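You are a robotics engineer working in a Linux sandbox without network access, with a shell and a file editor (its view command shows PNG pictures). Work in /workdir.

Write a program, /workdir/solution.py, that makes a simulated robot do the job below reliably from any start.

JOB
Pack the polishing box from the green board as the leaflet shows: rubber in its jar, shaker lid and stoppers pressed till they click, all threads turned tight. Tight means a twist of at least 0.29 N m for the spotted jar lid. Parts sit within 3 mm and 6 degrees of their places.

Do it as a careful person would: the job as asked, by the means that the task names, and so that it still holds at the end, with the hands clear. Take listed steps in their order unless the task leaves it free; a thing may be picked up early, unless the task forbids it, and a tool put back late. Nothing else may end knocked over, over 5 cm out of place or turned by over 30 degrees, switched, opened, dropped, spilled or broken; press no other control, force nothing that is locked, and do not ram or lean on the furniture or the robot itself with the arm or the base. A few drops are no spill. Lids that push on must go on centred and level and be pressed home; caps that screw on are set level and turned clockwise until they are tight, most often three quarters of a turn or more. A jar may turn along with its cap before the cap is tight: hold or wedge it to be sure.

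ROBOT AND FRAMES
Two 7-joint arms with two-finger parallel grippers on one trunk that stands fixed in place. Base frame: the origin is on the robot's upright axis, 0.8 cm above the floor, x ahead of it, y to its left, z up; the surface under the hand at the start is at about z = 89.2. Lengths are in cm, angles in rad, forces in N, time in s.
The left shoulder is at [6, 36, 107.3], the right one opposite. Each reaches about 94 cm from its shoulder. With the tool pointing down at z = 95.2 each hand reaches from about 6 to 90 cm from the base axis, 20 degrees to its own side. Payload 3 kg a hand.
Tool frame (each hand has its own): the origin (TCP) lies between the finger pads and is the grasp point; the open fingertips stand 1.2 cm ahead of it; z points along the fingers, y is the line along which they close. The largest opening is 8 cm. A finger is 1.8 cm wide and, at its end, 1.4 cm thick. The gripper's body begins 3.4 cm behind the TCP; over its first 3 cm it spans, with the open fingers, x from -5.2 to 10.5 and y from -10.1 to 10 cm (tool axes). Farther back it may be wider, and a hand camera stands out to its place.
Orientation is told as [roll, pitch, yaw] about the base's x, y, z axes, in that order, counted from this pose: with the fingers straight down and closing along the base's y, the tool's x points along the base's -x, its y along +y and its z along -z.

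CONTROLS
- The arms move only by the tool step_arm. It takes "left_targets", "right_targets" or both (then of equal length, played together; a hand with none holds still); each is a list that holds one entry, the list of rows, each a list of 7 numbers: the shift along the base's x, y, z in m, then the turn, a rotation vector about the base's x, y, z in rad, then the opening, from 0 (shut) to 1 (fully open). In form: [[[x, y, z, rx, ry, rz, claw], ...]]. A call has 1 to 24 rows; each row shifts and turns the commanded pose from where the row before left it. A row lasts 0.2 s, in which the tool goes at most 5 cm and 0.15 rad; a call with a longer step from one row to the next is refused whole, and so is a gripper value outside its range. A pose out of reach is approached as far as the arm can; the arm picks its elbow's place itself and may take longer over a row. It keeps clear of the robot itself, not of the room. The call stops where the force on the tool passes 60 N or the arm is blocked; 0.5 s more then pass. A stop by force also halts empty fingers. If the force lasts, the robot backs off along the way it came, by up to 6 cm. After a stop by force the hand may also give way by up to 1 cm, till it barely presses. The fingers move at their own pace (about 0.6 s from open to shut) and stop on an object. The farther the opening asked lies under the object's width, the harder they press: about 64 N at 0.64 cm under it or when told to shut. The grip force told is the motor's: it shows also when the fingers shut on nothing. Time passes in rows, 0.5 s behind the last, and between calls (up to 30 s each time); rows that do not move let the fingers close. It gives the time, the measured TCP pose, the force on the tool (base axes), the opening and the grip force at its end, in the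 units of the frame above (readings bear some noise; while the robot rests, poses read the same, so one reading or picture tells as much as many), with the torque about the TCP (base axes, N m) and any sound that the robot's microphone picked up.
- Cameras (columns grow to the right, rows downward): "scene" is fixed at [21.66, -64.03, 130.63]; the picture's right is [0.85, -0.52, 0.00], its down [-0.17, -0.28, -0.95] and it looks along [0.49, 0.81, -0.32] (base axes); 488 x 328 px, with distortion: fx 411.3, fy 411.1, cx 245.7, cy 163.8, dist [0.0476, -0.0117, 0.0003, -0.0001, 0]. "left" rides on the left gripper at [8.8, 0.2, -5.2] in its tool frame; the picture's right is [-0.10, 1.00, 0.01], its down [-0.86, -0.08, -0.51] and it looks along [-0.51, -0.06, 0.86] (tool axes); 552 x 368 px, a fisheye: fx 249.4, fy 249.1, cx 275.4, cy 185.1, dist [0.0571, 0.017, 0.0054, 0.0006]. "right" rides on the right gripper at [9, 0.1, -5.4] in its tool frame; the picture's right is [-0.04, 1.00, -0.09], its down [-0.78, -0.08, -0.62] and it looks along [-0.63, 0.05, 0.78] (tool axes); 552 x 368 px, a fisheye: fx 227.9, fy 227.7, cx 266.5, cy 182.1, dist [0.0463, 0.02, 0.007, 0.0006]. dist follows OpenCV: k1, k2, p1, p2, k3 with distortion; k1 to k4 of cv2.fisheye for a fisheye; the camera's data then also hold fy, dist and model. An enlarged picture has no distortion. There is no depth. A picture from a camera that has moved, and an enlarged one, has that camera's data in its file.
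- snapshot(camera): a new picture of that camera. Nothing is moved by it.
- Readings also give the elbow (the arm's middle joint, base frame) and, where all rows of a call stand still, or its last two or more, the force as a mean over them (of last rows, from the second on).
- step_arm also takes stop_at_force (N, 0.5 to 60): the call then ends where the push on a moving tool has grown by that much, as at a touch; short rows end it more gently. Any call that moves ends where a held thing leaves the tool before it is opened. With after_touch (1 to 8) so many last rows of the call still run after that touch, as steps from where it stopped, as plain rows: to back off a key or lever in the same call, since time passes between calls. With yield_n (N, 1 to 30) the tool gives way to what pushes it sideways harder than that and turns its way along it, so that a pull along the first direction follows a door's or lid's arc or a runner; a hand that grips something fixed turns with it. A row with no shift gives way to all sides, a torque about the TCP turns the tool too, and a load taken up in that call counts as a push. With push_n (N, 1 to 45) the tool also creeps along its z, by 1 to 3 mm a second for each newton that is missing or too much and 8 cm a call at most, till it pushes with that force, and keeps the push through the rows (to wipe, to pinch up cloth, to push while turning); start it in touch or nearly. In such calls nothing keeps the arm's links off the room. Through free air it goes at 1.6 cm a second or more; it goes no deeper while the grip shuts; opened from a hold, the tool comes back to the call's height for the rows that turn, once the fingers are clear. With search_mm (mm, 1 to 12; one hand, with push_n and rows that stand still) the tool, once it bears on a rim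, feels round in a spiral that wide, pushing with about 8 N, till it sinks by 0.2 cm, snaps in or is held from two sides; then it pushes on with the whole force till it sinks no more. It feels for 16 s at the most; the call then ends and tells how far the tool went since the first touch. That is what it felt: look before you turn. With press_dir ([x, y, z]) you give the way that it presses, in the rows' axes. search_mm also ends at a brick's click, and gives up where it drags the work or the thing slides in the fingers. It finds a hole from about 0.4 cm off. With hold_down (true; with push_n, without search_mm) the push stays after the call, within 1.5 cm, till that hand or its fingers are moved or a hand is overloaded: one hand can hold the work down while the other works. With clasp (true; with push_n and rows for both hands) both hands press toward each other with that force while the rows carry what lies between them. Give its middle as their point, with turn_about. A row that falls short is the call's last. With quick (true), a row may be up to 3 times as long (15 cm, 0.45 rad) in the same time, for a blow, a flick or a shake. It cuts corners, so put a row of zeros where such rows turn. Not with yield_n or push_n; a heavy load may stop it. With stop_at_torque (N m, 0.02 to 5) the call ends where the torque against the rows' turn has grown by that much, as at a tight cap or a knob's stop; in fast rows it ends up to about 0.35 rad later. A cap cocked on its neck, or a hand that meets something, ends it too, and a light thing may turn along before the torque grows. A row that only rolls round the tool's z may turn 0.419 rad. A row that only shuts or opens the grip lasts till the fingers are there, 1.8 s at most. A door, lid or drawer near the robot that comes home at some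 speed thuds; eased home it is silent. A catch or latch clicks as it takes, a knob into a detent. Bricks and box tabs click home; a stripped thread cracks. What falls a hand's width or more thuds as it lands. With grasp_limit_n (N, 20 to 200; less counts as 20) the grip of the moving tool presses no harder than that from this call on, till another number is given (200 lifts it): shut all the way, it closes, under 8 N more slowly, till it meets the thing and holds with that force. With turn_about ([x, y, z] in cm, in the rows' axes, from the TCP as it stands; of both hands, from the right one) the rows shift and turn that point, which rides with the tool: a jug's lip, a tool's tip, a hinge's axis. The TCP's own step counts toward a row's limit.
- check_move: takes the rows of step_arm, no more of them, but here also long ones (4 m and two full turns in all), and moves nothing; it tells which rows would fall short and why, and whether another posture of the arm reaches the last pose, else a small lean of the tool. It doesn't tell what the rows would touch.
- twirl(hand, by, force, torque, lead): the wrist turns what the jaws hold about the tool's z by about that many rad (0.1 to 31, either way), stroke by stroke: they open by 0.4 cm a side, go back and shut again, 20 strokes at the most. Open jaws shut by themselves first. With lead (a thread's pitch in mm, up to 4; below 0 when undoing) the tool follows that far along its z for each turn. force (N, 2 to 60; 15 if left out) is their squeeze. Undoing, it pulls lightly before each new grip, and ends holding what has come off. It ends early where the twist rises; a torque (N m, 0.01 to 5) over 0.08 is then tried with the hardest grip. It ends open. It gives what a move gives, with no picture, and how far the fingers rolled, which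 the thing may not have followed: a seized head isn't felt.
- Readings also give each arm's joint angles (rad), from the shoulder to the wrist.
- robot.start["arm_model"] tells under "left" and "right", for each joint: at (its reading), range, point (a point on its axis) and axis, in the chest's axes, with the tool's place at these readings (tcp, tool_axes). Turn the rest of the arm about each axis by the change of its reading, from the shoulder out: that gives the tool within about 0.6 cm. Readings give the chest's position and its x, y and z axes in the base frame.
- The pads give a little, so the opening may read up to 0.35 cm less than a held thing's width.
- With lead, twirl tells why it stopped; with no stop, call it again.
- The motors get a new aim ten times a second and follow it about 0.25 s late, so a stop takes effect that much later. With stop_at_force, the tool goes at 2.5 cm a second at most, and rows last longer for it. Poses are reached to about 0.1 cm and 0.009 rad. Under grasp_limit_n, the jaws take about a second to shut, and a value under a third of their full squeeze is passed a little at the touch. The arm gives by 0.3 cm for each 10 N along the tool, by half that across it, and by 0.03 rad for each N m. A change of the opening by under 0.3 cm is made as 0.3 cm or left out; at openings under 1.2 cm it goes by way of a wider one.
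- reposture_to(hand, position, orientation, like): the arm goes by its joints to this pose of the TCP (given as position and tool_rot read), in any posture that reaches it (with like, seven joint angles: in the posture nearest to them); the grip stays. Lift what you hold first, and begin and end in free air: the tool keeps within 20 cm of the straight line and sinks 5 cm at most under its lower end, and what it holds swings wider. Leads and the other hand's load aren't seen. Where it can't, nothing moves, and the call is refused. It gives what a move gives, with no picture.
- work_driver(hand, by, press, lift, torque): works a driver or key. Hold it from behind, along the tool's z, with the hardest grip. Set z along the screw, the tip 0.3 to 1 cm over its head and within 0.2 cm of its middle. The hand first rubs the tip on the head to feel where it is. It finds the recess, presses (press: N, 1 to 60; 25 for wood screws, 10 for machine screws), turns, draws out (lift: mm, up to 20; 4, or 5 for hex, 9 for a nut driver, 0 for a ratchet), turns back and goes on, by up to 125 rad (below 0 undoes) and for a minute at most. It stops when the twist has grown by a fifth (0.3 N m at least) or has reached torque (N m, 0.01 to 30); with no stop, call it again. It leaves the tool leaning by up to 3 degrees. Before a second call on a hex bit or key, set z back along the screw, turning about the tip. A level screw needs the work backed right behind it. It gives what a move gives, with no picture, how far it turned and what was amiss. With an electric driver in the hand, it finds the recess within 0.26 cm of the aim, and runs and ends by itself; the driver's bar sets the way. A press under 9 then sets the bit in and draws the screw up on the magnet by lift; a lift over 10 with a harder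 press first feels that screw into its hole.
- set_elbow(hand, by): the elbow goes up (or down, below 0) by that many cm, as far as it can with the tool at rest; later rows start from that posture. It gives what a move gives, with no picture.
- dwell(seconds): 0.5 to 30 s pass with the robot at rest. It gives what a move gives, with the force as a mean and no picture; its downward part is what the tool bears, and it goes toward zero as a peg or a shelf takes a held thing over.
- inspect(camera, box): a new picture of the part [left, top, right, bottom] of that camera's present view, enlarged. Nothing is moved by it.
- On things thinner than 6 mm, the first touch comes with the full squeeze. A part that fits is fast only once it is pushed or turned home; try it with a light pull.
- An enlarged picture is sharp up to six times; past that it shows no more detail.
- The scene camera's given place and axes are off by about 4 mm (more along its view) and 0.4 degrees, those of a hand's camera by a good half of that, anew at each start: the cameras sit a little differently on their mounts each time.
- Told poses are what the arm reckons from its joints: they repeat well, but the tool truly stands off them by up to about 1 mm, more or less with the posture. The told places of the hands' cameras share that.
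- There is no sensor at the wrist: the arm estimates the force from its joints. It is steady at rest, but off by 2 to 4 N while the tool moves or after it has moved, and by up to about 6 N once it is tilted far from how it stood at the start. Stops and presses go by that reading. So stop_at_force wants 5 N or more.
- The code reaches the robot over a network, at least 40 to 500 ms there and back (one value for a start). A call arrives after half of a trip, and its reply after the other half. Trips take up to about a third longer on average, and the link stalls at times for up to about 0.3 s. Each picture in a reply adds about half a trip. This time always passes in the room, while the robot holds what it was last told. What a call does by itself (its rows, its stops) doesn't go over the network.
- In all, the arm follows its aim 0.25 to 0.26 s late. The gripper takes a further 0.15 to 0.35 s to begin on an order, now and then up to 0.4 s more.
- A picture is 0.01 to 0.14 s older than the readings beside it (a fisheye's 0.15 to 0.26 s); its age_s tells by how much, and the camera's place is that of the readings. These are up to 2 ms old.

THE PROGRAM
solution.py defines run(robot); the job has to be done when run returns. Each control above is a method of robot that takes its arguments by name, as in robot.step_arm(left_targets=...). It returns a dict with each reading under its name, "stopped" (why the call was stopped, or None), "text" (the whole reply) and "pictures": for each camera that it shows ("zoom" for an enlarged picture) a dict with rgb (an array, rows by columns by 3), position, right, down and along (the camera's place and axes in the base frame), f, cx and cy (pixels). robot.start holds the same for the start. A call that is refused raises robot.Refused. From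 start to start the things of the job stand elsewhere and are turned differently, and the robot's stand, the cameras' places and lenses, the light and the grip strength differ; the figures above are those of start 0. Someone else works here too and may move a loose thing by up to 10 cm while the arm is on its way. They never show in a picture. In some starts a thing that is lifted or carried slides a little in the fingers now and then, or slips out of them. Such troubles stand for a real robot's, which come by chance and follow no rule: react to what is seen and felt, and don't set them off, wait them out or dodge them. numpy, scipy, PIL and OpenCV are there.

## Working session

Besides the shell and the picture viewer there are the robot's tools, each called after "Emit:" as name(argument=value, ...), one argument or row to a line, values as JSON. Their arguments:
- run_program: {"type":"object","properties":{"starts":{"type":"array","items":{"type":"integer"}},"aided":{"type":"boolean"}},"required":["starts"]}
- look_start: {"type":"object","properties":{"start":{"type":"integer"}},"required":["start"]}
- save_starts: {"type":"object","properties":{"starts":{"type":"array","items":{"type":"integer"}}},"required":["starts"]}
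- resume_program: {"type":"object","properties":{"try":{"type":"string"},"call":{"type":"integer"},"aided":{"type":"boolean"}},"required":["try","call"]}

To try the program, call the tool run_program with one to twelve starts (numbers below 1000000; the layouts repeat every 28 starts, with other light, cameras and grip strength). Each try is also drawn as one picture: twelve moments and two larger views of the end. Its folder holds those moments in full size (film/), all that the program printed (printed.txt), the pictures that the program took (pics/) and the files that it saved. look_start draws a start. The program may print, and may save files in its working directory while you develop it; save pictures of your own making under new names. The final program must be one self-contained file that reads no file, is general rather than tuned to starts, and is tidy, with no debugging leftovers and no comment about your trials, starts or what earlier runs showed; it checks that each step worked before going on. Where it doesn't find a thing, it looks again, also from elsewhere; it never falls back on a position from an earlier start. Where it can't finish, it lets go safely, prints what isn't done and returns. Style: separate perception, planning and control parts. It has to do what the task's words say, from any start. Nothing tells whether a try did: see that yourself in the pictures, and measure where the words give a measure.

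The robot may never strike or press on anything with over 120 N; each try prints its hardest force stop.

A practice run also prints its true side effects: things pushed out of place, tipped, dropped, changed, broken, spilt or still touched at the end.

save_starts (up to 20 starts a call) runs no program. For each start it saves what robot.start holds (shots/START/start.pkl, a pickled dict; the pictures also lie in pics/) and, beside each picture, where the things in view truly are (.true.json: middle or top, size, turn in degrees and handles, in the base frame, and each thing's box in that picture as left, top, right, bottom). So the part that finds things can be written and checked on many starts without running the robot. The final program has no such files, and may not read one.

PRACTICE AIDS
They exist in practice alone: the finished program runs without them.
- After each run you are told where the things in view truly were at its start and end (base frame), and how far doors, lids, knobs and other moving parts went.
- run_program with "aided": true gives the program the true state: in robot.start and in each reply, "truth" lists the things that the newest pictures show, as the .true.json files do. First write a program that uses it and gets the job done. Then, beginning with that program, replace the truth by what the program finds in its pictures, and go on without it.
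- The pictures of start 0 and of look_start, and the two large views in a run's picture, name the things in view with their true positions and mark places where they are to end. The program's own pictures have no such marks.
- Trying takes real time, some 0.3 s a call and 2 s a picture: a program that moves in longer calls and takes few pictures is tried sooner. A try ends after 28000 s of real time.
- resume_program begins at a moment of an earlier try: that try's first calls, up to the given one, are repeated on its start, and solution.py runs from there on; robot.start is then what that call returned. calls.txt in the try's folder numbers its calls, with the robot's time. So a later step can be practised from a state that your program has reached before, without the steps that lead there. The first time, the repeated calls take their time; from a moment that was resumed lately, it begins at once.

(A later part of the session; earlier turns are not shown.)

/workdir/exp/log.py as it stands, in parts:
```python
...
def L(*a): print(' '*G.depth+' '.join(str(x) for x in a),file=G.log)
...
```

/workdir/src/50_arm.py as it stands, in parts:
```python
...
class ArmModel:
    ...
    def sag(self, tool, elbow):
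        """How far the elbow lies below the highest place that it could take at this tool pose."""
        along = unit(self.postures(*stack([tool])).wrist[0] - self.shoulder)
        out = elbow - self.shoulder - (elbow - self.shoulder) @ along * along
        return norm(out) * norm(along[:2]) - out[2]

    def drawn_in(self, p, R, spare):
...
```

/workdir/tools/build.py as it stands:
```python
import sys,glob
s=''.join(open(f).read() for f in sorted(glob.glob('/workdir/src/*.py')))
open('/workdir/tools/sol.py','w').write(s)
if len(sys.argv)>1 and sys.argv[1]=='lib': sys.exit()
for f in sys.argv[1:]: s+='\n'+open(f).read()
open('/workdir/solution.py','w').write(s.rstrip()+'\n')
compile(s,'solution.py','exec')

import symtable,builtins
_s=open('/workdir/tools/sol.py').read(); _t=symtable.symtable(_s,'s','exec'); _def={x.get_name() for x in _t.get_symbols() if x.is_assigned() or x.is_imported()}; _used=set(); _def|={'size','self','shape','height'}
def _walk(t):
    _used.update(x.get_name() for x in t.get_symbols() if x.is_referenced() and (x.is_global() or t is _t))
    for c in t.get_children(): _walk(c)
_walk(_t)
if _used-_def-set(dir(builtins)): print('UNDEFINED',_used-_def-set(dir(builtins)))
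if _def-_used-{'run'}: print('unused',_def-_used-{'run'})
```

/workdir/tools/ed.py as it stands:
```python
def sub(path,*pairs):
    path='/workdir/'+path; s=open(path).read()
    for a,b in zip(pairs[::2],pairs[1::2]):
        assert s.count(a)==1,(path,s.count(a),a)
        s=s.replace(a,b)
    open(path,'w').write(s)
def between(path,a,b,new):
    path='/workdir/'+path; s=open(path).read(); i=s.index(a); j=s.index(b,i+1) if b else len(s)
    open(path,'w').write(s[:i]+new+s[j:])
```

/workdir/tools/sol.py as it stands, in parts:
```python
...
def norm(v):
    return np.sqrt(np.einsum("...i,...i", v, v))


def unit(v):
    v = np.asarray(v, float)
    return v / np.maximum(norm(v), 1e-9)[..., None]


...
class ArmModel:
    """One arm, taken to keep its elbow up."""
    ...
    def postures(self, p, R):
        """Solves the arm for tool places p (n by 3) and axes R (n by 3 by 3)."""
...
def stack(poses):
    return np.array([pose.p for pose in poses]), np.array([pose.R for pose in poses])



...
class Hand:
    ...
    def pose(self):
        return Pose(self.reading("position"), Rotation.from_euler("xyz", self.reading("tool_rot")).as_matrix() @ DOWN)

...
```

```bash
cd /workdir && grep -h -B1 "set_elbow" runs/03[5-8]*/log.txt | grep -o "set_elbow.*\|SW.*" | cut -c1-150 | head -70; for r in runs/038*; do echo -n "$(grep -c 'SW' $r/log.txt)/$(grep -c set_elbow $r/log.txt)/$(grep -c reposture $r/log.txt) "; done
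```

```text
SW40 ez134 q[-0.5, -0.8, 0.7, 2.2, 0.0, 1.6, -0.3]
set_elbow [40.43, -26.9, 123.18] SW16 ez138 q[0.0, -0.6, 0.4, 2.2, -0.3, 1.6, 0.0] 
SW29 ez130 q[0.2, 0.6, 0.8, 1.2, -0.4, 1.3, -1.6]
set_elbow [61.62, -12.68, 118.65] SW18 ez131 q[0.3, 0.5, 0.5, 1.2, -0.2, 1.3, -1.6] 
SW25 ez134 q[-0.3, -0.8, 0.4, 2.5, 0.1, 1.4, 0.3]
set_elbow [37.91, -32.59, 116.3] SW15 ez135 q[-0.1, -0.8, 0.3, 2.5, -0.1, 1.4, 0.5] 
SW-34 ez123 q[0.0, 0.9, 0.7, 0.9, -0.5, 1.5, -0.7]
set_elbow [76.92, -8.83, 107.72] SW-33 ez123 q[0.1, 0.9, 0.6, 0.9, -0.5, 1.5, -0.7] 
SW-31 ez123 q[0.0, 0.9, 0.6, 1.1, -0.5, 1.4, -0.7]
set_elbow [76.96, -8.97, 101.24] SW-16 ez124 q[0.2, 0.8, 0.3, 1.1, -0.2, 1.3, -0.8] 
SW23 ez130 q[0.6, 0.6, 0.8, 1.8, -1.2, 1.4, -0.8]
set_elbow [39.97, -16.22, 94.55] SW13 ez131 q[0.8, 0.5, 0.5, 1.8, -1.1, 1.3, -0.9] 
SW32 ez124 q[0.7, 0.8, 0.7, 1.5, -0.9, 0.8, 0.7]
set_elbow [28.96, -38.57, 95.14] SW31 ez124 q[0.8, 0.8, 0.7, 1.5, -0.8, 0.7, 0.7] 
SW31 ez124 q[0.8, 0.8, 0.7, 1.5, -0.9, 0.7, 0.7]
set_elbow [28.86, -38.41, 93.61] SW29 ez124 q[0.8, 0.8, 0.6, 1.5, -0.8, 0.7, 0.7] 
SW28 ez128 q[0.8, 0.7, 0.7, 1.4, -0.7, 0.9, 0.6]
set_elbow [28.88, -38.41, 107.9] SW15 ez130 q[1.0, 0.6, 0.4, 1.4, -0.4, 0.9, 0.5] 
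SW25 ez136 q[0.2, -0.7, -0.4, 2.3, -0.3, 1.6, -0.2]
set_elbow [38.11, 51.84, 122.32] SW15 ez137 q[-0.1, -0.7, -0.3, 2.3, -0.2, 1.5, -0.3] 
SW42 ez123 q[-0.3, -1.3, 0.4, 2.7, 0.2, 1.6, 0.2]
set_elbow [26.4, -32.25, 113.91] SW25 ez126 q[0.0, -1.2, 0.3, 2.8, 0.0, 1.6, 0.4] 
SW29 ez121 q[0.9, 0.9, 0.6, 1.1, -0.5, 1.1, 0.5]
set_elbow [29.77, -38.95, 95.38] SW15 ez122 q[1.1, 0.8, 0.3, 1.1, -0.3, 1.1, 0.4] 
SW39 ez134 q[0.5, -0.8, -0.6, 2.2, -0.4, 1.6, 0.0]
set_elbow [38.16, 52.12, 122.19] SW17 ez137 q[0.0, -0.7, -0.3, 2.3, -0.2, 1.5, -0.3] 
SW-26 ez128 q[-0.1, -1.1, -0.3, 2.7, 0.0, 1.6, -0.2]
set_elbow [26.1, -44.5, 114.27] SW-16 ez129 q[-0.3, -1.1, -0.2, 2.7, 0.1, 1.6, -0.4] 
SW41 ez123 q[-0.3, -1.3, 0.4, 2.7, 0.2, 1.6, 0.2]
set_elbow [26.31, -32.25, 113.95] SW25 ez126 q[0.0, -1.2, 0.3, 2.8, 0.0, 1.6, 0.4] 
SW35 ez137 q[-0.6, -0.6, 1.0, 2.0, 0.0, 1.6, -0.1]
set_elbow [43.61, -17.05, 121.84] SW13 ez140 q[0.0, -0.3, 0.6, 2.0, -0.3, 1.7, 0.2] 
set_elbow [59.77, 16.7, 123.4] SW-13 ez139 q[-0.4, -0.3, 0.7, 2.1, 0.0, 0.8, -2.8] 
SW-46 ez133 q[-0.7, -0.7, 1.1, 2.2, 0.1, 0.8, -1.6]
set_elbow [52.5, 10.39, 119.32] SW-12 ez139 q[0.0, -0.3, 0.6, 2.2, -0.6, 1.0, -1.2] 
set_elbow [39.78, -1.3, 93.21] SW-12 ez135 q[0.4, 0.3, 0.7, 2.2, -0.8, 1.4, -0.6] 
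SW22 ez138 q[0.0, -0.5, 0.9, 2.8, -0.7, 1.1, -0.8]
set_elbow [34.56, -23.55, 96.33] SW10 ez140 q[0.3, -0.3, 0.6, 2.8, -0.9, 1.2, -0.7] 
set_elbow [34.67, -23.48, 107.43] SW11 ez138 q[0.6, -0.6, 0.3, 2.7, -0.8, 1.4, -0.9] 
set_elbow [32.38, -14.1, 111.22] SW11 ez139 q[0.5, -0.5, 0.4, 2.4, -0.2, 1.5, 0.5] 
SW-26 ez136 q[0.2, -0.7, -0.5, 2.3, -0.3, 1.6, -0.1]
set_elbow [37.93, -51.98, 122.39] SW-17 ez137 q[0.0, -0.7, -0.3, 2.3, -0.2, 1.5, -0.3] 
SW27 ez136 q[0.2, -0.7, -0.5, 2.3, -0.3, 1.6, -0.1]
set_elbow [38.03, 51.89, 122.29] SW14 ez137 q[-0.1, -0.7, -0.3, 2.3, -0.2, 1.5, -0.3] 
SW34 ez124 q[0.7, 0.8, 0.7, 1.0, -0.5, 1.4, -1.1]
set_elbow [38.02, -31.49, 106.16] SW19 ez126 q[0.9, 0.7, 0.4, 1.1, -0.3, 1.4, -1.2] 
SW75 ez124 q[-0.6, -1.2, 1.1, 2.2, 0.2, 1.4, -1.2]
set_elbow [38.35, -9.54, 119.51] SW18 ez139 q[0.2, -0.4, 0.7, 2.2, -0.5, 1.5, -0.5] 
SW39 ez123 q[0.5, 0.9, 0.8, 1.0, -0.6, 1.5, -2.1]
set_elbow [51.6, -24.09, 106.38] SW19 ez125 q[0.7, 0.8, 0.4, 1.0, -0.3, 1.4, -2.2] 
SW24 ez136 q[0.1, -0.7, -0.4, 2.3, -0.3, 1.5, -0.2]
set_elbow [38.03, 52.0, 122.44] SW14 ez137 q[-0.1, -0.7, -0.3, 2.3, -0.2, 1.5, -0.3] 
SW-25 ez127 q[0.5, 0.7, 0.6, 1.3, -0.4, 1.4, -0.1]
set_elbow [46.59, 20.96, 101.69] SW-16 ez128 q[0.7, 0.6, 0.4, 1.3, -0.3, 1.4, -0.1] 
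SW32 ez135 q[0.3, -0.8, -0.5, 2.3, -0.4, 1.6, -0.1]
set_elbow [38.12, 52.03, 122.3] SW16 ez137 q[0.0, -0.7, -0.3, 2.3, -0.2, 1.5, -0.3] 
SW-32 ez125 q[-0.2, 0.8, 0.7, 1.3, 0.5, 1.4, -1.9]
set_elbow [65.85, 0.08, 106.65] SW-10 ez126 q[0.1, 0.7, 0.2, 1.3, 0.8, 1.6, -2.0] 
SW25 ez122 q[0.9, 0.9, 0.5, 1.2, -0.8, 1.9, -0.5]
set_elbow [37.11, -18.9, 94.14] SW18 ez123 q[1.0, 0.8, 0.4, 1.2, -0.7, 1.8, -0.5] 
SW31 ez135 q[0.3, -0.8, -0.5, 2.3, -0.3, 1.6, -0.1]
set_elbow [37.9, 52.04, 122.22] SW14 ez137 q[-0.1, -0.7, -0.3, 2.3, -0.2, 1.5, -0.3] 
SW32 ez134 q[-0.3, -0.8, 0.5, 2.4, 0.4, 1.0, -3.2]
set_elbow [46.19, -23.08, 124.84] SW15 ez136 q[0.0, -0.7, 0.3, 2.4, 0.1, 0.9, -2.9] 
SW64 ez129 q[-1.2, -0.9, 1.3, 1.6, 0.3, 1.8, -0.3]
set_elbow [48.62, -8.11, 122.29] SW7 ez138 q[-1.3, -0.1, 1.9, 1.6, -0.3, 1.8, 0.3] 
SW-85 ez121 q[-2.0, 1.3, 2.4, 2.2, -0.8, 2.0, 0.5]
set_elbow [38.11, -51.93, 122.27] SW-30 ez135 q[-2.9, 0.8, 2.6, 2.3, -0.3, 1.6, -0.1] 
SW27 ez132 q[-0.4, 0.5, 0.9, 1.6, -0.3, 1.3, -1.8]
set_elbow [64.89, 9.63, 105.84] SW13 ez134 q[-0.1, 0.4, 0.5, 1.6, -0.1, 1.2, -2.0] 
34/9/0 23/10/0 40/9/1 28/9/0 32/6/1 37/8/0 11/5/0 29/8/0 32/12/0 44/5/0 35/12/1 18/6/0 
```

```bash
cd /workdir && grep -h "grasp_limit_n" runs/03[5-8]*/log.txt | grep -o "SW.*" | cut -c1-150 | sort | head -70; cat tools/resume.py
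```

```text
SW-23 ez127 q[0.4, 0.7, 0.6, 1.3, -0.2, 1.2, -1.7]
SW-26 ez120 q[0.3, 0.9, -0.5, 1.1, 0.4, 1.2, 0.2]
SW22 ez120 q[0.6, 0.9, 0.4, 1.2, -0.7, 0.8, 0.7]
SW23 ez123 q[-0.1, 0.8, 0.5, 1.3, -0.4, 1.1, -0.5]
SW23 ez124 q[0.0, 0.8, 0.5, 1.2, -0.4, 1.2, -0.6]
SW24 ez122 q[0.3, 0.9, 0.5, 1.2, -0.5, 1.0, 0.5]
SW25 ez119 q[1.0, 1.0, 0.5, 1.0, -0.4, 1.1, -0.2]
SW27 ez119 q[0.4, 1.0, 0.5, 1.0, -0.6, 0.8, -2.7]
SW28 ez110 q[0.3, 1.3, 0.4, 0.6, -0.6, 1.0, -2.9]
SW29 ez109 q[0.1, 1.3, 0.4, 0.7, -0.4, 0.5, -3.1]
SW32 ez118 q[0.3, 1.0, 0.6, 0.9, -0.6, 1.0, 0.3]
SW37 ez110 q[0.2, 1.2, 0.5, 0.8, -0.5, 0.6, -3.2]
SW39 ez109 q[0.0, 1.3, 0.5, 0.7, -0.6, 0.6, -3.0]
"""resume.py RUNDIR CALL [count]: builds a solution that takes up the state saved at the advance with that call number"""
import sys,pickle,base64,zlib,subprocess,numpy as np
def events(d):
    f=open(f'/workdir/runs/{d}/events.pkl','rb')
    while True:
        try: yield pickle.load(f)
        except EOFError: return
if __name__=='__main__':
    d,n=sys.argv[1],int(sys.argv[2])
    S=[e for e in events(d) if e['kind']=='advance' and e['n']==n][0]
    S['start']=pickle.load(open(f'/workdir/runs/{d}/start.pkl','rb')); S['count']=int(sys.argv[3]) if len(sys.argv)>3 else 0
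    for p in S['start']['pictures'].values(): p['rgb']=np.zeros_like(p['rgb'])
    open('/tmp/res.py','w').write(f"RESUME=pickle.loads(zlib.decompress(base64.b64decode({base64.b64encode(zlib.compress(pickle.dumps(S)))!r})))\n")
    subprocess.run(['python3','/workdir/tools/build.py','/workdir/exp/log.py','/tmp/res.py',*sys.argv[4:]])
```

```bash
cd /workdir && cat > /tmp/x.py <<'EOF'
def _sag(self, tool, elbow):
    along = unit(self.postures(*stack([tool])).wrist[0] - self.shoulder)
    out = elbow - self.shoulder - (elbow - self.shoulder) @ along * along
    L('   out',round(float(norm(out)),2),'sag',round(float(norm(out) * norm(along[:2]) - out[2]),2))
    return (norm(out) * norm(along[:2]) - out[2])*max(1,12/norm(out))
ArmModel.sag=_sag
EOF
./py tools/resume.py 038_start121 207 2 /tmp/x.py; sed -n 205,210p runs/038_start121/calls.txt | cut -c1-100
```

```text
205 356.9 s step_arm
206 358.4 s step_arm
207 358.4 s inspect
208 363.4 s check_move
209 367.9 s step_arm
210 368.0 s inspect
```

Emit:
resume_program(
  try="038_start121",
  call=207,
  aided=true,
)

```text
start 121: the program ran to its end; ended at 413 s after 31 calls; force stops 0; side effects: none; picture: runs/039_start121/film.png
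truly, at the start (base frame, cm): stone polish bottle middle [59.2, -39.1, 97.1], turned 117.0 degrees; stone spirit bottle middle [53.8, -48.7, 97.1], turned 54.0 degrees; stone oil bottle middle [50.5, -37.7, 97.1], turned 102.0 degrees; small rubber jar middle [73.2, -6.2, 95.6], turned 44.0 degrees; small polishing rubber middle [69.1, 4.3, 94.9], turned -60.0 degrees; pumice shaker middle [59.3, 0.4, 94.4], turned -100.0 degrees; short polish brush middle [62.4, 6.2, 98.5], turned -94.0 degrees; shellac stick middle [45.4, -33.5, 92.8], turned 129.0 degrees; small cork block middle [43.2, -47.7, 94.0], turned 28.0 degrees; cork stopper middle [36.5, -23.8, 92.1], turned 136.0 degrees; cork stopper middle [31.7, -29.3, 92.1], turned 121.0 degrees; cork stopper middle [32.7, -39.5, 93.3], turned -95.0 degrees; spotted jar lid middle [77.1, 2.6, 92.7], turned 45.0 degrees; shaker lid middle [88.4, -0.7, 91.5], turned 11.0 degrees; fitted polishing box middle [57.4, -20.3, 94.7], turned -120.0 degrees; leaflet middle [79.3, -33.9, 104.2], turned -118.0 degrees
truly, at the end (base frame, cm): stone polish bottle middle [59.2, -39.1, 97.1], turned 117.0 degrees; stone spirit bottle middle [53.8, -48.7, 97.1], turned 54.0 degrees; stone oil bottle middle [50.6, -37.7, 97.1], turned 102.0 degrees; small rubber jar middle [57.7, -12.2, 97.8], turned 9.0 degrees; small polishing rubber middle [57.6, -12.5, 97.6], turned -137.0 degrees; pumice shaker middle [53.9, -17.9, 97.0], turned -109.0 degrees; short polish brush middle [62.4, 6.2, 98.5], turned -94.0 degrees; shellac stick middle [45.4, -33.5, 92.8], turned 76.0 degrees; small cork block middle [43.2, -47.8, 94.0], turned 28.0 degrees; cork stopper middle [36.5, -23.8, 92.1], turned 136.0 degrees; cork stopper middle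 [31.7, -29.3, 92.1], turned 121.0 degrees; cork stopper middle [32.7, -39.5, 93.3], turned -95.0 degrees; spotted jar lid middle [57.7, -12.2, 100.8], turned 118.0 degrees; shaker lid middle [53.9, -18.0, 99.1], turned 83.0 degrees
Stopped: enough.
Not done: shaker lid, shellac stick, cork block, polish bott
```

```bash
cd /workdir && head -40 runs/039_start121/log.txt | cut -c1-260
```

```text
> advance =========== ['shaker'] call 207 t 0 cpu 1
> advance =========== ['shaker lid'] call 207 t 0 cpu 1
    out 4.18 sag 0.12
 > run shaker lid: [88.27, -0.57, 91.49] tilt 0 err [-0.13, 0.13, -0.01] true tilt 0 left leans [35, 38] w 3.7 at [0.21, 0.0, 1.15] cost 5.1 to [53.94, -17.9, 99.16] SEAT
   209 368s l19 [87.81, 0.22, 108.25] [0.01, 0.61, 2.58] F [0.0, -1.0, -1.0] Mz 0.01 w 7.31   SW37 ez116 q[0.2, 1.1, 0.6, 0.7, -0.5, 0.9, -3.2]
      out 4.12 sag 0.82
      out 4.12 sag 0.82
   210 set_elbow [87.8, 0.21, 108.27] SW37 ez116 q[0.2, 1.1, 0.6, 0.7, -0.5, 0.9, -3.2] 
   211 inspect
   212 371s l9 [88.46, -0.09, 94.43] [0.01, 0.61, 2.58] F [0.0, 0.0, -1.0] Mz -0.19 w 7.31   SW37 ez112 q[0.2, 1.2, 0.5, 0.8, -0.5, 0.6, -3.2]
      out 5.78 sag 1.19
      out 5.78 sag 1.19
   213 set_elbow [88.48, -0.02, 94.42] SW16 ez112 q[0.3, 1.2, 0.2, 0.8, -0.1, 0.6, -3.3] 
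   214 inspect
   215 375s l2 [88.44, -0.32, 94.44] [0.01, 0.61, 2.58] F [0.0, -1.0, 0.0] Mz -0.06 w 7.31  
      out 5.57 sag 0.2
   216 376s l2 [88.41, -0.16, 94.44] [0.01, 0.61, 2.58] F [-1.0, -1.0, -1.0] Mz -0.04 w 7.31  
      out 5.81 sag 0.22
   217 378s l11 [88.47, -0.22, 92.68] [0.01, 0.61, 2.58] F [0.0, -1.0, -1.0] Mz -0.07 w 7.31 {'stop_at_force': 6.0} 
   218 380s l3 [88.47, -0.2, 92.69] [0.01, 0.61, 2.59] F [-1.0, -2.0, -2.0] Mz 0.02 w 3.57 {'grasp_limit_n': 45}  shaker lid@[88.6, -0.4, 91.5] y11.0 t0
  < take shaker lid: [88.37, -0.63, 91.51] tilt 0 err [-0.23, -0.23, 0.01] true tilt 0
  219 382s l6 [88.46, -0.27, 96.59] [0.01, 0.61, 2.59] F [-2.0, -1.0, 0.0] Mz -0.17 w 3.57   shaker lid@[88.6, -0.4, 95.4] y11.0 t0
     out 5.53 sag 0.22
  220 387s l22 [53.93, -17.84, 103.29] [0.0, 0.62, -2.44] F [2.0, 0.0, -1.0] Mz 0.07 w 3.57   shaker lid@[54.0, -17.8, 102.1] y83.0 t0
     out 14.68 sag 0.26
   221 inspect
  < regard shaker lid: [54.03, -17.76, 102.12] tilt 0 err [0.03, 0.04, 0.02] true tilt 0 match 0.65
  < sighted_place [0.04, -0.02, 0.0]
  222 389s l5 [53.82, -18.01, 101.74] [0.0, 0.62, -2.44] F [0.0, 0.0, -2.0] Mz -0.04 w 3.57   shaker lid@[53.9, -18.0, 100.6] y83.0 t0
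     out 14.89 sag 0.25
  223 390s l2 [53.82, -18.01, 101.75] [0.0, 0.62, -2.44] F [0.0, 0.0, -2.0] Mz -0.03 w 3.57  
     out 14.88 sag 0.25
  224 391s l2 [53.97, -18.01, 101.75] [0.0, 0.62, -2.44] F [0.0, 0.0, -1.0] Mz -0.01 w 3.57   shaker lid@[54.1, -18.0, 100.6] y83.0 t0
     out 14.82 sag 0.26
  225 392s l2 [53.85, -18.01, 101.77] [-0.01, 0.61, -2.45] F [1.0, -1.0, -1.0] Mz 0.07 w 3.57   shaker lid@[53.9, -18.0, 100.6] y83.0 t1
     out 14.7 sag 0.26
   226 inspect
  < regard shaker lid: [53.94, -17.92, 100.6] tilt 0 err [0.04, 0.08, 0.0] true tilt 1 match 0.69
  < sighted_place [0.0, 0.04, 0.0]
  227 394s l2 [53.89, -17.96, 101.87] [0.0, 0.62, -2.44] F [0.0, 1.0, 1.0] Mz -0.16 w 3.57   shaker lid@[54.0, -17.9, 100.7] y83.0 t0
```

```bash
cd /workdir && cat > /tmp/e2.py <<'EOF'
from ed import *
sub('src/50_arm.py',
'''"""How far the elbow lies below the highest place that it could take at this tool pose."""''',
'''"""How far the elbow lies below its highest place for this tool pose; on a stretched arm it counts double."""''',
'''        return norm(out) * norm(along[:2]) - out[2]
''','''        return (norm(out) * norm(along[:2]) - out[2]) * 12 / np.clip(norm(out), 6, 12)
''')
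EOF
./py /tmp/e2.py; ./py tools/build.py exp/log.py; awk 'length>120{print FILENAME":"FNR": "$0}' src/*.py
```

```text
(no output)
```

Emit:
run_program(
  starts=[128,129,130,131,132,133,134,135,136,137,138,139],
  aided=true,
)

```text
start 128: the program ran to its end; ended at 1210 s after 623 calls; force stops 0; side effects: none; picture: runs/040_start128/film.png
truly, at the start (base frame, cm): stone polish bottle middle [58.2, -37.0, 97.0], turned -39.0 degrees; stone spirit bottle middle [52.5, -45.5, 97.0], turned -152.0 degrees; stone oil bottle middle [49.9, -41.4, 97.0], turned 37.0 degrees; small rubber jar middle [76.6, -9.1, 95.5], turned 63.0 degrees; small polishing rubber middle [71.1, 13.1, 93.6], turned 19.0 degrees; pumice shaker middle [68.2, 2.4, 94.3], turned -122.0 degrees; short polish brush middle [66.7, 7.2, 98.4], turned 30.0 degrees; shellac stick middle [50.2, -32.9, 92.7], turned 95.0 degrees; small cork block middle [40.5, -39.4, 94.3], turned 147.0 degrees; cork stopper middle [38.8, -30.0, 92.0], turned 91.0 degrees; cork stopper middle [44.5, -32.0, 93.6], turned 82.0 degrees; cork stopper middle [40.5, -21.3, 92.0], turned -69.0 degrees; spotted jar lid middle [90.5, -1.2, 91.6], turned 101.0 degrees; shaker lid middle [76.1, 3.4, 92.6], turned -128.0 degrees; fitted polishing box middle [61.8, -19.4, 94.6], turned -119.0 degrees; baize work board middle [61.9, -19.5, 92.8], turned -119.0 degrees
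truly, at the end (base frame, cm): stone polish bottle middle [69.4, -14.7, 98.2], turned -19.0 degrees; stone spirit bottle middle [65.8, -21.0, 98.2], turned -122.0 degrees; stone oil bottle middle [62.6, -26.9, 98.2], turned 57.0 degrees; small rubber jar middle [61.9, -11.1, 97.7], turned -100.0 degrees; small polishing rubber middle [62.0, -11.3, 97.4], turned 157.0 degrees; pumice shaker middle [58.3, -17.0, 96.9], turned -151.0 degrees; short polish brush middle [60.9, -30.6, 99.5], turned 30.0 degrees; shellac stick middle [57.0, -28.4, 96.7], turned -30.0 degrees; small cork block middle [54.4, -23.4, 96.7], turned -120.0 degrees; cork stopper middle [65.8, -21.0, 103.2], turned 162.0 degrees; cork stopper middle [69.4, -14.7, 103.2], turned 91.0 degrees; cork stopper middle [62.6, -26.9, 103.2], turned -130.0 degrees; spotted jar lid middle [61.9, -11.1, 100.7], turned 23.0 degrees; shaker lid middle [58.3, -17.0, 98.9], turned 133.0 degrees
The box is packed.

start 129: the program ran to its end; ended at 1304 s after 769 calls; force stops 0; side effects: none; picture: runs/040_start129/film.png
truly, at the start (base frame, cm): stone polish bottle middle [62.1, -28.3, 95.6], turned -65.0 degrees; stone spirit bottle middle [60.3, -36.6, 95.6], turned 148.0 degrees; stone oil bottle middle [46.1, -10.8, 95.6], turned -74.0 degrees; small rubber jar middle [74.8, 7.7, 94.1], turned 88.0 degrees; small polishing rubber middle [68.2, 16.9, 93.4], turned 40.0 degrees; pumice shaker middle [63.2, 17.7, 92.9], turned -146.0 degrees; short polish brush middle [59.8, 20.0, 97.0], turned 57.0 degrees; shellac stick middle [52.3, -25.2, 91.3], turned 118.0 degrees; small cork block middle [54.1, -39.4, 90.8], turned -176.0 degrees; cork stopper middle [44.7, -16.4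, 91.8], turned 20.0 degrees; cork stopper middle [52.4, -31.1, 91.8], turned 47.0 degrees; cork stopper middle [38.0, -31.6, 90.6], turned 166.0 degrees; spotted jar lid middle [78.1, 20.4, 90.8], turned 102.0 degrees; shaker lid middle [69.6, 28.0, 90.0], turned 56.0 degrees; fitted polishing box middle [60.5, -6.9, 93.2], turned -108.0 degrees; baize work board middle [60.7, -7.0, 91.4], turned -108.0 degrees
truly, at the end (base frame, cm): stone polish bottle middle [67.0, -1.0, 96.8], turned 7.0 degrees; stone spirit bottle middle [64.8, -7.9, 96.8], turned 169.0 degrees; stone oil bottle middle [62.7, -14.2, 96.8], turned -81.0 degrees; small rubber jar middle [59.1, 0.9, 96.3], turned -30.0 degrees; small polishing rubber middle [59.0, 0.6, 96.0], turned -157.0 degrees; pumice shaker middle [56.6, -5.4, 95.5], turned -124.0 degrees; short polish brush middle [61.9, -18.1, 98.1], turned 119.0 degrees; shellac stick middle [57.8, -16.9, 95.3], turned 162.0 degrees; small cork block middle [54.0, -12.5, 95.3], turned -108.0 degrees; cork stopper middle [67.0, -1.0, 101.8], turned -38.0 degrees; cork stopper middle [64.8, -7.9, 101.8], turned 68.0 degrees; cork stopper middle [62.7, -14.2, 101.8], turned -112.0 degrees; spotted jar lid middle [59.1, 0.9, 99.3], turned 170.0 degrees; shaker lid middle [56.6, -5.4, 97.5], turned -13.0 degrees
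The box is packed.

start 130: the program ran to its end; ended at 1104 s after 614 calls; force stops 0; side effects: none; picture: runs/040_start130/film.png
truly, at the start (base frame, cm): stone polish bottle middle [65.0, -17.3, 95.6], turned -15.0 degrees; stone spirit bottle middle [65.9, -29.5, 95.6], turned -140.0 degrees; stone oil bottle middle [58.4, -17.3, 95.6], turned -151.0 degrees; small rubber jar middle [71.3, 17.6, 94.1], turned 107.0 degrees; small polishing rubber middle [67.5, 25.6, 93.4], turned 143.0 degrees; pumice shaker middle [58.2, 19.4, 92.9], turned 113.0 degrees; short polish brush middle [59.3, 28.3, 97.0], turned -102.0 degrees; shellac stick middle [51.9, -15.2, 91.3], turned 139.0 degrees; small cork block middle [51.6, -24.0, 92.9], turned 177.0 degrees; cork stopper middle [42.8, -9.6, 90.4], turned 125.0 degrees; cork stopper middle [42.1, -30.2, 90.6], turned -26.0 degrees; cork stopper middle [37.3, -17.6, 90.6], turned 32.0 degrees; spotted jar lid middle [85.0, 26.1, 90.2], turned -34.0 degrees; shaker lid middle [73.8, 25.0, 91.2], turned -131.0 degrees; fitted polishing box middle [61.2, 1.4, 93.2], turned -105.0 degrees; baize work board middle [61.4, 1.4, 91.4], turned -105.0 degrees
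truly, at the end (base frame, cm): stone polish bottle middle [67.6, 7.7, 96.8], turned 30.0 degrees; stone spirit bottle middle [65.6, 0.8, 96.8], turned -86.0 degrees; stone oil bottle middle [63.8, -5.7, 96.8], turned -147.0 degrees; small rubber jar middle [59.4, 9.4, 96.3], turned 49.0 degrees; small polishing rubber middle [59.3, 9.5, 96.0], turned 83.0 degrees; pumice shaker middle [57.2, 2.8, 95.5], turned 138.0 degrees; short polish brush middle [63.1, -9.9, 98.1], turned 149.0 degrees; shellac stick middle [59.0, -8.6, 95.3], turned 166.0 degrees; small cork block middle [55.1, -4.5, 95.3], turned -105.0 degrees; cork stopper middle [67.6, 7.7, 101.8], turned 67.0 degrees; cork stopper middle [65.6, 0.8, 101.8], turned -57.0 degrees; cork stopper middle [63.8, -5.7, 101.8], turned 179.0 degrees; spotted jar lid middle [59.4, 9.4, 99.3], turned -75.0 degrees; shaker lid middle [57.2, 2.8, 97.5], turned 174.0 degrees
The box is packed.

start 131: the program ran to its end; ended at 1063 s after 574 calls; force stops 0; side effects: none; picture: runs/040_start131/film.png
truly, at the start (base frame, cm): stone polish bottle middle [67.7, -23.9, 96.8], turned 120.0 degrees; stone spirit bottle middle [63.9, -37.4, 92.7], turned 162.0 degrees; stone oil bottle middle [63.9, -16.2, 96.8], turned -139.0 degrees; small rubber jar middle [81.1, 15.1, 95.3], turned -23.0 degrees; small polishing rubber middle [67.3, 18.4, 94.6], turned 33.0 degrees; pumice shaker middle [90.1, 25.0, 92.9], turned -112.0 degrees; short polish brush middle [66.1, 28.5, 98.2], turned 108.0 degrees; shellac stick middle [56.5, -12.0, 92.6], turned 136.0 degrees; small cork block middle [52.8, -22.1, 94.1], turned -175.0 degrees; cork stopper middle [45.1, -13.9, 91.8], turned 31.0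 degrees; cork stopper middle [43.8, -8.4, 91.8], turned 35.0 degrees; cork stopper middle [43.7, -20.3, 91.8], turned -21.0 degrees; spotted jar lid middle [78.1, 25.4, 92.6], turned -55.0 degrees; shaker lid middle [71.5, 36.7, 91.3], turned -85.0 degrees; fitted polishing box middle [66.1, 1.5, 94.4], turned -109.0 degrees; baize work board middle [66.3, 1.5, 92.6], turned -109.0 degrees
truly, at the end (base frame, cm): stone polish bottle middle [72.8, 7.5, 98.0], turned 21.0 degrees; stone spirit bottle middle [70.5, 0.5, 98.0], turned 88.0 degrees; stone oil bottle middle [68.2, -5.9, 98.0], turned -115.0 degrees; small rubber jar middle [64.9, 9.5, 97.5], turned 172.0 degrees; small polishing rubber middle [65.0, 9.6, 97.2], turned -20.0 degrees; pumice shaker middle [62.2, 3.2, 96.7], turned -62.0 degrees; short polish brush middle [67.3, -9.6, 99.3], turned 148.0 degrees; shellac stick middle [63.1, -8.3, 96.5], turned -19.0 degrees; small cork block middle [59.6, -3.9, 96.5], turned -110.0 degrees; cork stopper middle [72.8, 7.5, 103.0], turned -17.0 degrees; cork stopper middle [68.2, -5.9, 103.0], turned -49.0 degrees; cork stopper middle [70.5, 0.5, 103.0], turned 60.0 degrees; spotted jar lid middle [64.9, 9.5, 100.6], turned -8.0 degrees; shaker lid middle [62.2, 3.2, 98.7], turned -175.0 degrees
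The box is packed.

start 132: the program ran to its end; ended at 1078 s after 592 calls; force stops 0; side effects: none; picture: runs/040_start132/film.png
truly, at the start (base frame, cm): stone polish bottle middle [61.5, -2.0, 95.8], turned 165.0 degrees; stone spirit bottle middle [64.0, -9.9, 95.8], turned 53.0 degrees; stone oil bottle middle [45.3, -8.8, 95.8], turned 118.0 degrees; small rubber jar middle [69.5, 36.3, 94.3], turned -147.0 degrees; small polishing rubber middle [68.5, 42.8, 93.7], turned -125.0 degrees; pumice shaker middle [60.8, 53.4, 91.9], turned 83.0 degrees; short polish brush middle [55.3, 44.2, 97.2], turned 50.0 degrees; shellac stick middle [55.3, 1.1, 91.6], turned 76.0 degrees; small cork block middle [50.9, -8.8, 93.1], turned 33.0 degrees; cork stopper middle [50.3, 3.6, 92.4], turned 134.0 degrees; cork stopper middle [42.3, 2.4, 90.8], turned 148.0 degrees; cork stopper middle [70.7, -7.0, 92.0], turned 90.0 degrees; spotted jar lid middle [62.2, 45.4, 91.6], turned 7.0 degrees; shaker lid middle [81.3, 52.5, 90.3], turned -96.0 degrees; fitted polishing box middle [60.9, 17.9, 93.4], turned -97.0 degrees; baize work board middle [61.1, 17.8, 91.6], turned -97.0 degrees
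truly, at the end (base frame, cm): stone polish bottle middle [66.2, 25.1, 97.0], turned -172.0 degrees; stone spirit bottle middle [65.4, 17.9, 97.0], turned 96.0 degrees; stone oil bottle middle [64.6, 11.2, 97.0], turned 153.0 degrees; small rubber jar middle [58.0, 25.5, 96.5], turned 152.0 degrees; small polishing rubber middle [57.9, 25.5, 96.3], turned 166.0 degrees; pumice shaker middle [56.8, 18.7, 95.7], turned 16.0 degrees; short polish brush middle [64.4, 7.2, 98.3], turned -20.0 degrees; shellac stick middle [60.1, 7.7, 95.5], turned 84.0 degrees; small cork block middle [55.7, 11.4, 95.5], turned 83.0 degrees; cork stopper middle [66.2, 25.1, 102.0], turned -142.0 degrees; cork stopper middle [64.6, 11.2, 102.0], turned -81.0 degrees; cork stopper middle [65.4, 17.9, 102.0], turned 3.0 degrees; spotted jar lid middle [58.0, 25.5, 99.6], turned 65.0 degrees; shaker lid middle [56.8, 18.7, 97.8], turned -92.0 degrees
The box is packed.

start 133: the program ran to its end; ended at 1109 s after 543 calls; force stops 0; side effects: none; picture: runs/040_start133/film.png
truly, at the start (base frame, cm): stone polish bottle middle [63.1, -29.5, 95.6], turned -124.0 degrees; stone spirit bottle middle [55.8, -35.7, 95.6], turned -170.0 degrees; stone oil bottle middle [55.5, -29.5, 95.6], turned -83.0 degrees; small rubber jar middle [78.8, 2.1, 94.1], turned 96.0 degrees; small polishing rubber middle [65.8, 8.7, 93.5], turned 39.0 degrees; pumice shaker middle [76.0, 21.3, 91.7], turned 76.0 degrees; short polish brush middle [67.3, 15.7, 97.0], turned 143.0 degrees; shellac stick middle [50.8, -23.7, 91.4], turned 125.0 degrees; small cork block middle [49.5, -35.5, 92.9], turned 52.0 degrees; cork stopper middle [44.5, -17.9, 91.8], turned -177.0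 degrees; cork stopper middle [40.6, -34.0, 90.5], turned -44.0 degrees; cork stopper middle [35.5, -27.0, 90.6], turned -118.0 degrees; spotted jar lid middle [74.0, 11.7, 91.4], turned -85.0 degrees; shaker lid middle [87.4, 5.3, 91.0], turned 69.0 degrees; checked polishing rubber middle [88.0, 19.5, 91.8]; polish dish middle [92.1, 32.0, 91.3], turned -131.0 degrees
truly, at the end (base frame, cm): stone polish bottle middle [69.8, -6.2, 96.8], turned -65.0 degrees; stone spirit bottle middle [66.0, -12.7, 96.8], turned -151.0 degrees; stone oil bottle middle [62.7, -18.4, 96.8], turned -64.0 degrees; small rubber jar middle [62.4, -2.5, 96.3], turned -54.0 degrees; small polishing rubber middle [62.5, -2.4, 96.1], turned 27.0 degrees; pumice shaker middle [58.6, -8.4, 95.5], turned 26.0 degrees; short polish brush middle [61.1, -22.2, 98.1], turned -158.0 degrees; shellac stick middle [57.2, -19.7, 95.3], turned 149.0 degrees; small cork block middle [54.7, -14.8, 95.3], turned 60.0 degrees; cork stopper middle [69.8, -6.2, 101.8], turned 100.0 degrees; cork stopper middle [62.7, -18.4, 101.8], turned -168.0 degrees; cork stopper middle [66.0, -12.7, 101.8], turned 111.0 degrees; spotted jar lid middle [62.4, -2.5, 99.4], turned 4.0 degrees; shaker lid middle [58.6, -8.4, 97.6], turned 139.0 degrees
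The box is packed.

start 134: the program ran to its end; ended at 954 s after 529 calls; force stops 0; side effects: none; picture: runs/040_start134/film.png
truly, at the start (base frame, cm): stone polish bottle middle [73.6, -15.8, 96.3], turned -1.0 degrees; stone spirit bottle middle [68.6, -27.0, 96.3], turned 120.0 degrees; stone oil bottle middle [42.6, -8.5, 91.9], turned -108.0 degrees; small rubber jar middle [78.9, 18.5, 94.8], turned 118.0 degrees; small polishing rubber middle [72.6, 27.6, 94.1], turned -26.0 degrees; pumice shaker middle [66.5, 22.2, 93.6], turned -151.0 degrees; short polish brush middle [67.3, 29.5, 97.7], turned -111.0 degrees; shellac stick middle [58.4, -15.5, 92.0], turned 140.0 degrees; small cork block middle [59.2, -24.6, 93.6], turned -95.0 degrees; cork stopper middle [45.7, -22.0, 91.3], turned 57.0 degrees; cork stopper middle [51.0, -24.8, 91.1], turned 61.0 degrees; cork stopper middle [53.3, -3.9, 92.5], turned -32.0 degrees; spotted jar lid middle [91.5, 30.2, 90.9], turned -89.0 degrees; shaker lid middle [78.4, 39.9, 90.7], turned -66.0 degrees; fitted polishing box middle [68.1, 2.6, 93.9], turned -107.0 degrees; baize work board middle [68.3, 2.5, 92.1], turned -107.0 degrees
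truly, at the end (base frame, cm): stone polish bottle middle [74.6, 8.6, 97.5], turned -88.0 degrees; stone spirit bottle middle [72.5, 1.7, 97.5], turned 33.0 degrees; stone oil bottle middle [70.5, -4.7, 97.5], turned -130.0 degrees; small rubber jar middle [66.7, 10.5, 97.0], turned 52.0 degrees; small polishing rubber middle [66.9, 10.5, 96.7], turned -122.0 degrees; pumice shaker middle [64.2, 4.0, 96.2], turned 162.0 degrees; short polish brush middle [69.6, -8.6, 98.8], turned -70.0 degrees; shellac stick middle [65.5, -7.3, 96.0], turned -18.0 degrees; small cork block middle [61.9, -3.0, 96.0], turned -107.0 degrees; cork stopper middle [72.5, 1.7, 102.5], turned 120.0 degrees; cork stopper middle [70.5, -4.7, 102.5], turned 114.0 degrees; cork stopper middle [74.6, 8.6, 102.5], turned -79.0 degrees; spotted jar lid middle [66.7, 10.5, 100.0], turned -40.0 degrees; shaker lid middle [64.2, 4.0, 98.2], turned 146.0 degrees
The box is packed.

start 135: the program ran to its end; ended at 939 s after 529 calls; force stops 0; side effects: none; picture: runs/040_start135/film.png
truly, at the start (base frame, cm): stone polish bottle middle [67.1, -20.2, 96.9], turned -47.0 degrees; stone spirit bottle middle [68.5, -25.0, 96.9], turned -85.0 degrees; stone oil bottle middle [59.0, -13.9, 96.9], turned 52.0 degrees; small rubber jar middle [73.2, 17.6, 95.4], turned 143.0 degrees; small polishing rubber middle [84.7, 26.2, 93.5], turned -98.0 degrees; pumice shaker middle [67.0, 21.9, 94.2], turned -119.0 degrees; short polish brush middle [59.6, 28.0, 98.3], turned -5.0 degrees; shellac stick middle [54.1, -13.6, 92.6], turned 146.0 degrees; small cork block middle [47.5, -29.3, 92.1], turned 126.0 degrees; cork stopper middle [46.5, -8.1, 93.1], turned 79.0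 degrees; cork stopper middle [42.7, -23.7, 93.1], turned 9.0 degrees; cork stopper middle [63.8, -30.5, 91.9], turned 99.0 degrees; spotted jar lid middle [77.5, 28.9, 92.2], turned -171.0 degrees; shaker lid middle [65.2, 38.5, 91.3], turned -42.0 degrees; fitted polishing box middle [61.9, 1.2, 94.5], turned -104.0 degrees; baize work board middle [62.1, 1.1, 92.7], turned -104.0 degrees
truly, at the end (base frame, cm): stone polish bottle middle [68.0, 7.6, 98.1], turned -42.0 degrees; stone spirit bottle middle [66.3, 0.5, 98.1], turned -60.0 degrees; stone oil bottle middle [64.7, -5.9, 98.1], turned 58.0 degrees; small rubber jar middle [60.0, 9.2, 97.6], turned 84.0 degrees; small polishing rubber middle [60.1, 9.3, 97.3], turned 86.0 degrees; pumice shaker middle [57.9, 2.5, 96.8], turned 158.0 degrees; short polish brush middle [64.0, -9.9, 99.4], turned -126.0 degrees; shellac stick middle [59.9, -8.8, 96.6], turned 165.0 degrees; small cork block middle [55.9, -4.7, 96.6], turned 76.0 degrees; cork stopper middle [68.0, 7.6, 103.1], turned 25.0 degrees; cork stopper middle [66.3, 0.5, 103.1], turned 35.0 degrees; cork stopper middle [64.7, -5.9, 103.1], turned 155.0 degrees; spotted jar lid middle [60.0, 9.2, 100.6], turned -49.0 degrees; shaker lid middle [57.9, 2.5, 98.8], turned -52.0 degrees
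The box is packed.

start 136: the program ran to its end; ended at 883 s after 500 calls; force stops 0; side effects: none; picture: runs/040_start136/film.png
truly, at the start (base frame, cm): stone polish bottle middle [73.5, -19.9, 95.7], turned -145.0 degrees; stone spirit bottle middle [74.5, -24.5, 95.7], turned 34.0 degrees; stone oil bottle middle [66.3, -15.5, 95.7], turned -144.0 degrees; small rubber jar middle [77.1, 18.5, 94.2], turned 139.0 degrees; small polishing rubber middle [81.5, 30.5, 92.3], turned -164.0 degrees; pumice shaker middle [66.3, 21.1, 93.0], turned -101.0 degrees; short polish brush middle [61.4, 27.8, 97.1], turned -115.0 degrees; shellac stick middle [60.8, -14.6, 91.4], turned 151.0 degrees; small cork block middle [62.5, -26.4, 93.0], turned -38.0 degrees; cork stopper middle [59.6, -21.9, 91.9], turned -81.0 degrees; cork stopper middle [48.2, -16.0, 90.7], turned -73.0 degrees; cork stopper middle [47.0, -26.0, 90.7], turned 136.0 degrees; spotted jar lid middle [70.1, 35.5, 90.3], turned -94.0 degrees; shaker lid middle [67.8, 27.2, 91.3], turned 138.0 degrees; fitted polishing box middle [65.9, 1.2, 93.3], turned -100.0 degrees; baize work board middle [66.1, 1.2, 91.5], turned -100.0 degrees
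truly, at the end (base frame, cm): stone polish bottle middle [71.5, 8.1, 96.9], turned 125.0 degrees; stone spirit bottle middle [70.3, 1.0, 96.9], turned 55.0 degrees; stone oil bottle middle [69.2, -5.7, 96.9], turned -113.0 degrees; small rubber jar middle [63.4, 8.9, 96.4], turned 90.0 degrees; small polishing rubber middle [63.2, 8.6, 96.1], turned 135.0 degrees; pumice shaker middle [61.7, 2.1, 95.6], turned -70.0 degrees; short polish brush middle [69.0, -9.6, 98.2], turned -64.0 degrees; shellac stick middle [64.6, -9.0, 95.4], turned -9.0 degrees; small cork block middle [60.4, -5.2, 95.4], turned 80.0 degrees; cork stopper middle [70.3, 1.0, 101.9], turned -71.0 degrees; cork stopper middle [69.2, -5.7, 101.9], turned -172.0 degrees; cork stopper middle [71.5, 8.1, 101.9], turned -154.0 degrees; spotted jar lid middle [63.4, 8.9, 99.4], turned -62.0 degrees; shaker lid middle [61.7, 2.1, 97.6], turned 149.0 degrees
The box is packed.

start 137: the program ran to its end; ended at 933 s after 490 calls; force stops 0; side effects: none; picture: runs/040_start137/film.png
truly, at the start (base frame, cm): stone polish bottle middle [61.5, -25.9, 95.2], turned -17.0 degrees; stone spirit bottle middle [56.1, -4.8, 95.2], turned 175.0 degrees; stone oil bottle middle [49.8, -16.1, 94.0], turned -77.0 degrees; small rubber jar middle [83.4, 14.3, 93.7], turned 107.0 degrees; small polishing rubber middle [78.4, 34.4, 91.8], turned 102.0 degrees; pumice shaker middle [69.4, 19.4, 92.5], turned -93.0 degrees; short polish brush middle [68.9, 26.1, 96.5], turned 79.0 degrees; shellac stick middle [62.6, -17.3, 91.0], turned 6.0 degrees; small cork block middle [53.6, -26.2, 92.0], turned -76.0 degrees; cork stopper middle [70.8, -31.0, 90.2], turned -21.0 degrees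; cork stopper middle [71.4, -15.8, 91.4], turned 107.0 degrees; cork stopper middle [76.5, -27.7, 90.2], turned -110.0 degrees; spotted jar lid middle [78.6, 24.4, 91.0], turned -88.0 degrees; shaker lid middle [90.4, 22.1, 90.9], turned -94.0 degrees; fitted polishing box middle [70.6, 1.1, 92.8], turned -108.0 degrees; baize work board middle [70.8, 1.1, 91.0], turned -108.0 degrees
truly, at the end (base frame, cm): stone polish bottle middle [77.2, 7.2, 96.4], turned 126.0 degrees; stone spirit bottle middle [75.0, 0.2, 96.4], turned -64.0 degrees; stone oil bottle middle [72.9, -6.1, 96.4], turned -75.0 degrees; small rubber jar middle [69.1, 9.2, 95.9], turned -100.0 degrees; small polishing rubber middle [69.2, 9.2, 95.6], turned -9.0 degrees; pumice shaker middle [66.7, 2.7, 95.1], turned -141.0 degrees; short polish brush middle [72.0, -9.9, 97.7], turned -69.0 degrees; shellac stick middle [67.9, -8.6, 94.9], turned 72.0 degrees; small cork block middle [64.2, -4.4, 94.9], turned -108.0 degrees; cork stopper middle [77.2, 7.2, 101.4], turned 102.0 degrees; cork stopper middle [72.9, -6.1, 101.4], turned 109.0 degrees; cork stopper middle [75.0, 0.2, 101.4], turned 72.0 degrees; spotted jar lid middle [69.1, 9.2, 99.0], turned -145.0 degrees; shaker lid middle [66.7, 2.7, 97.1], turned 118.0 degrees
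The box is packed.

start 138: the program ran to its end; ended at 1125 s after 506 calls; force stops 0; side effects: none; picture: runs/040_start138/film.png
truly, at the start (base frame, cm): stone polish bottle middle [45.5, -10.9, 95.4], turned 102.0 degrees; stone spirit bottle middle [68.6, -9.7, 95.4], turned 171.0 degrees; stone oil bottle middle [58.0, -14.4, 95.4], turned 27.0 degrees; small rubber jar middle [75.1, 30.4, 93.9], turned 11.0 degrees; small polishing rubber middle [86.0, 38.0, 92.0], turned -30.0 degrees; pumice shaker middle [65.8, 46.8, 91.5], turned -152.0 degrees; short polish brush middle [60.7, 40.2, 96.8], turned -104.0 degrees; shellac stick middle [56.8, -5.3, 91.1], turned 51.0 degrees; small cork block middle [70.8, -15.0, 92.7], turned -27.0 degrees; cork stopper middle [47.6, 7.8, 90.4], turned 136.0 degrees; cork stopper middle [49.3, 2.1, 91.6], turned 94.0 degrees; cork stopper middle [41.4, -3.0, 90.4], turned 1.0 degrees; spotted jar lid middle [64.2, 31.6, 91.2], turned 142.0 degrees; shaker lid middle [80.0, 35.5, 91.0], turned -94.0 degrees; fitted polishing box middle [63.8, 13.4, 93.0], turned -102.0 degrees; baize work board middle [64.0, 13.4, 91.2], turned -102.0 degrees
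truly, at the end (base frame, cm): stone polish bottle middle [69.8, 20.0, 96.6], turned 140.0 degrees; stone spirit bottle middle [68.3, 12.9, 96.6], turned 78.0 degrees; stone oil bottle middle [66.8, 6.4, 96.6], turned 44.0 degrees; small rubber jar middle [61.7, 21.3, 96.1], turned -34.0 degrees; small polishing rubber middle [62.0, 21.1, 95.8], turned -173.0 degrees; pumice shaker middle [59.9, 14.6, 95.3], turned 156.0 degrees; short polish brush middle [66.3, 2.5, 97.9], turned -163.0 degrees; shellac stick middle [62.0, 3.4, 95.1], turned 77.0 degrees; small cork block middle [58.0, 7.3, 95.1], turned 77.0 degrees; cork stopper middle [68.3, 12.9, 101.6], turned 14.0 degrees; cork stopper middle [69.8, 20.0, 101.6], turned 52.0 degrees; cork stopper middle [66.8, 6.4, 101.6], turned 51.0 degrees; spotted jar lid middle [61.7, 21.3, 99.1], turned -124.0 degrees; shaker lid middle [59.9, 14.6, 97.3], turned -109.0 degrees
The box is packed.

start 139: the program ran to its end; ended at 1237 s after 623 calls; force stops 0; side effects: none; picture: runs/040_start139/film.png
truly, at the start (base frame, cm): stone polish bottle middle [78.8, -3.7, 96.0], turned -73.0 degrees; stone spirit bottle middle [76.6, -12.4, 96.0], turned 111.0 degrees; stone oil bottle middle [71.6, -0.5, 96.0], turned -72.0 degrees; small rubber jar middle [76.8, 49.5, 93.3], turned 138.0 degrees; small polishing rubber middle [68.7, 34.2, 93.8], turned -4.0 degrees; pumice shaker middle [84.3, 33.5, 93.3], turned -46.0 degrees; short polish brush middle [64.7, 40.3, 97.3], turned 170.0 degrees; shellac stick middle [64.8, -4.5, 91.7], turned 142.0 degrees; small cork block middle [68.4, -13.3, 93.3], turned 24.0 degrees; cork stopper middle [54.6, -9.6, 92.2], turned -137.0 degrees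; cork stopper middle [59.3, -16.5, 90.9], turned 178.0 degrees; cork stopper middle [63.9, -10.7, 92.2], turned -125.0 degrees; spotted jar lid middle [92.8, 40.8, 90.6], turned 6.0 degrees; shaker lid middle [78.7, 41.7, 91.6], turned 46.0 degrees; fitted polishing box middle [71.2, 14.9, 93.6], turned -101.0 degrees; baize work board middle [71.4, 14.8, 91.8], turned -101.0 degrees
truly, at the end (base frame, cm): stone polish bottle middle [77.1, 21.7, 97.2], turned -144.0 degrees; stone spirit bottle middle [75.8, 14.5, 97.2], turned 150.0 degrees; stone oil bottle middle [74.5, 7.9, 97.2], turned -83.0 degrees; small rubber jar middle [69.0, 22.6, 96.7], turned 86.0 degrees; small polishing rubber middle [69.1, 22.6, 96.4], turned 28.0 degrees; pumice shaker middle [67.1, 15.9, 95.9], turned 34.0 degrees; short polish brush middle [74.0, 3.8, 98.5], turned 39.0 degrees; shellac stick middle [69.7, 4.7, 95.7], turned -11.0 degrees; small cork block middle [65.7, 8.6, 95.7], turned 79.0 degrees; cork stopper middle [75.8, 14.5, 102.2], turned -78.0 degrees; cork stopper middle [74.5, 7.9, 102.2], turned -166.0 degrees; cork stopper middle [77.1, 21.7, 102.2], turned -106.0 degrees; spotted jar lid middle [69.0, 22.6, 99.7], turned -146.0 degrees; shaker lid middle [67.1, 15.9, 97.9], turned -5.0 degrees
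The box is packed.
```

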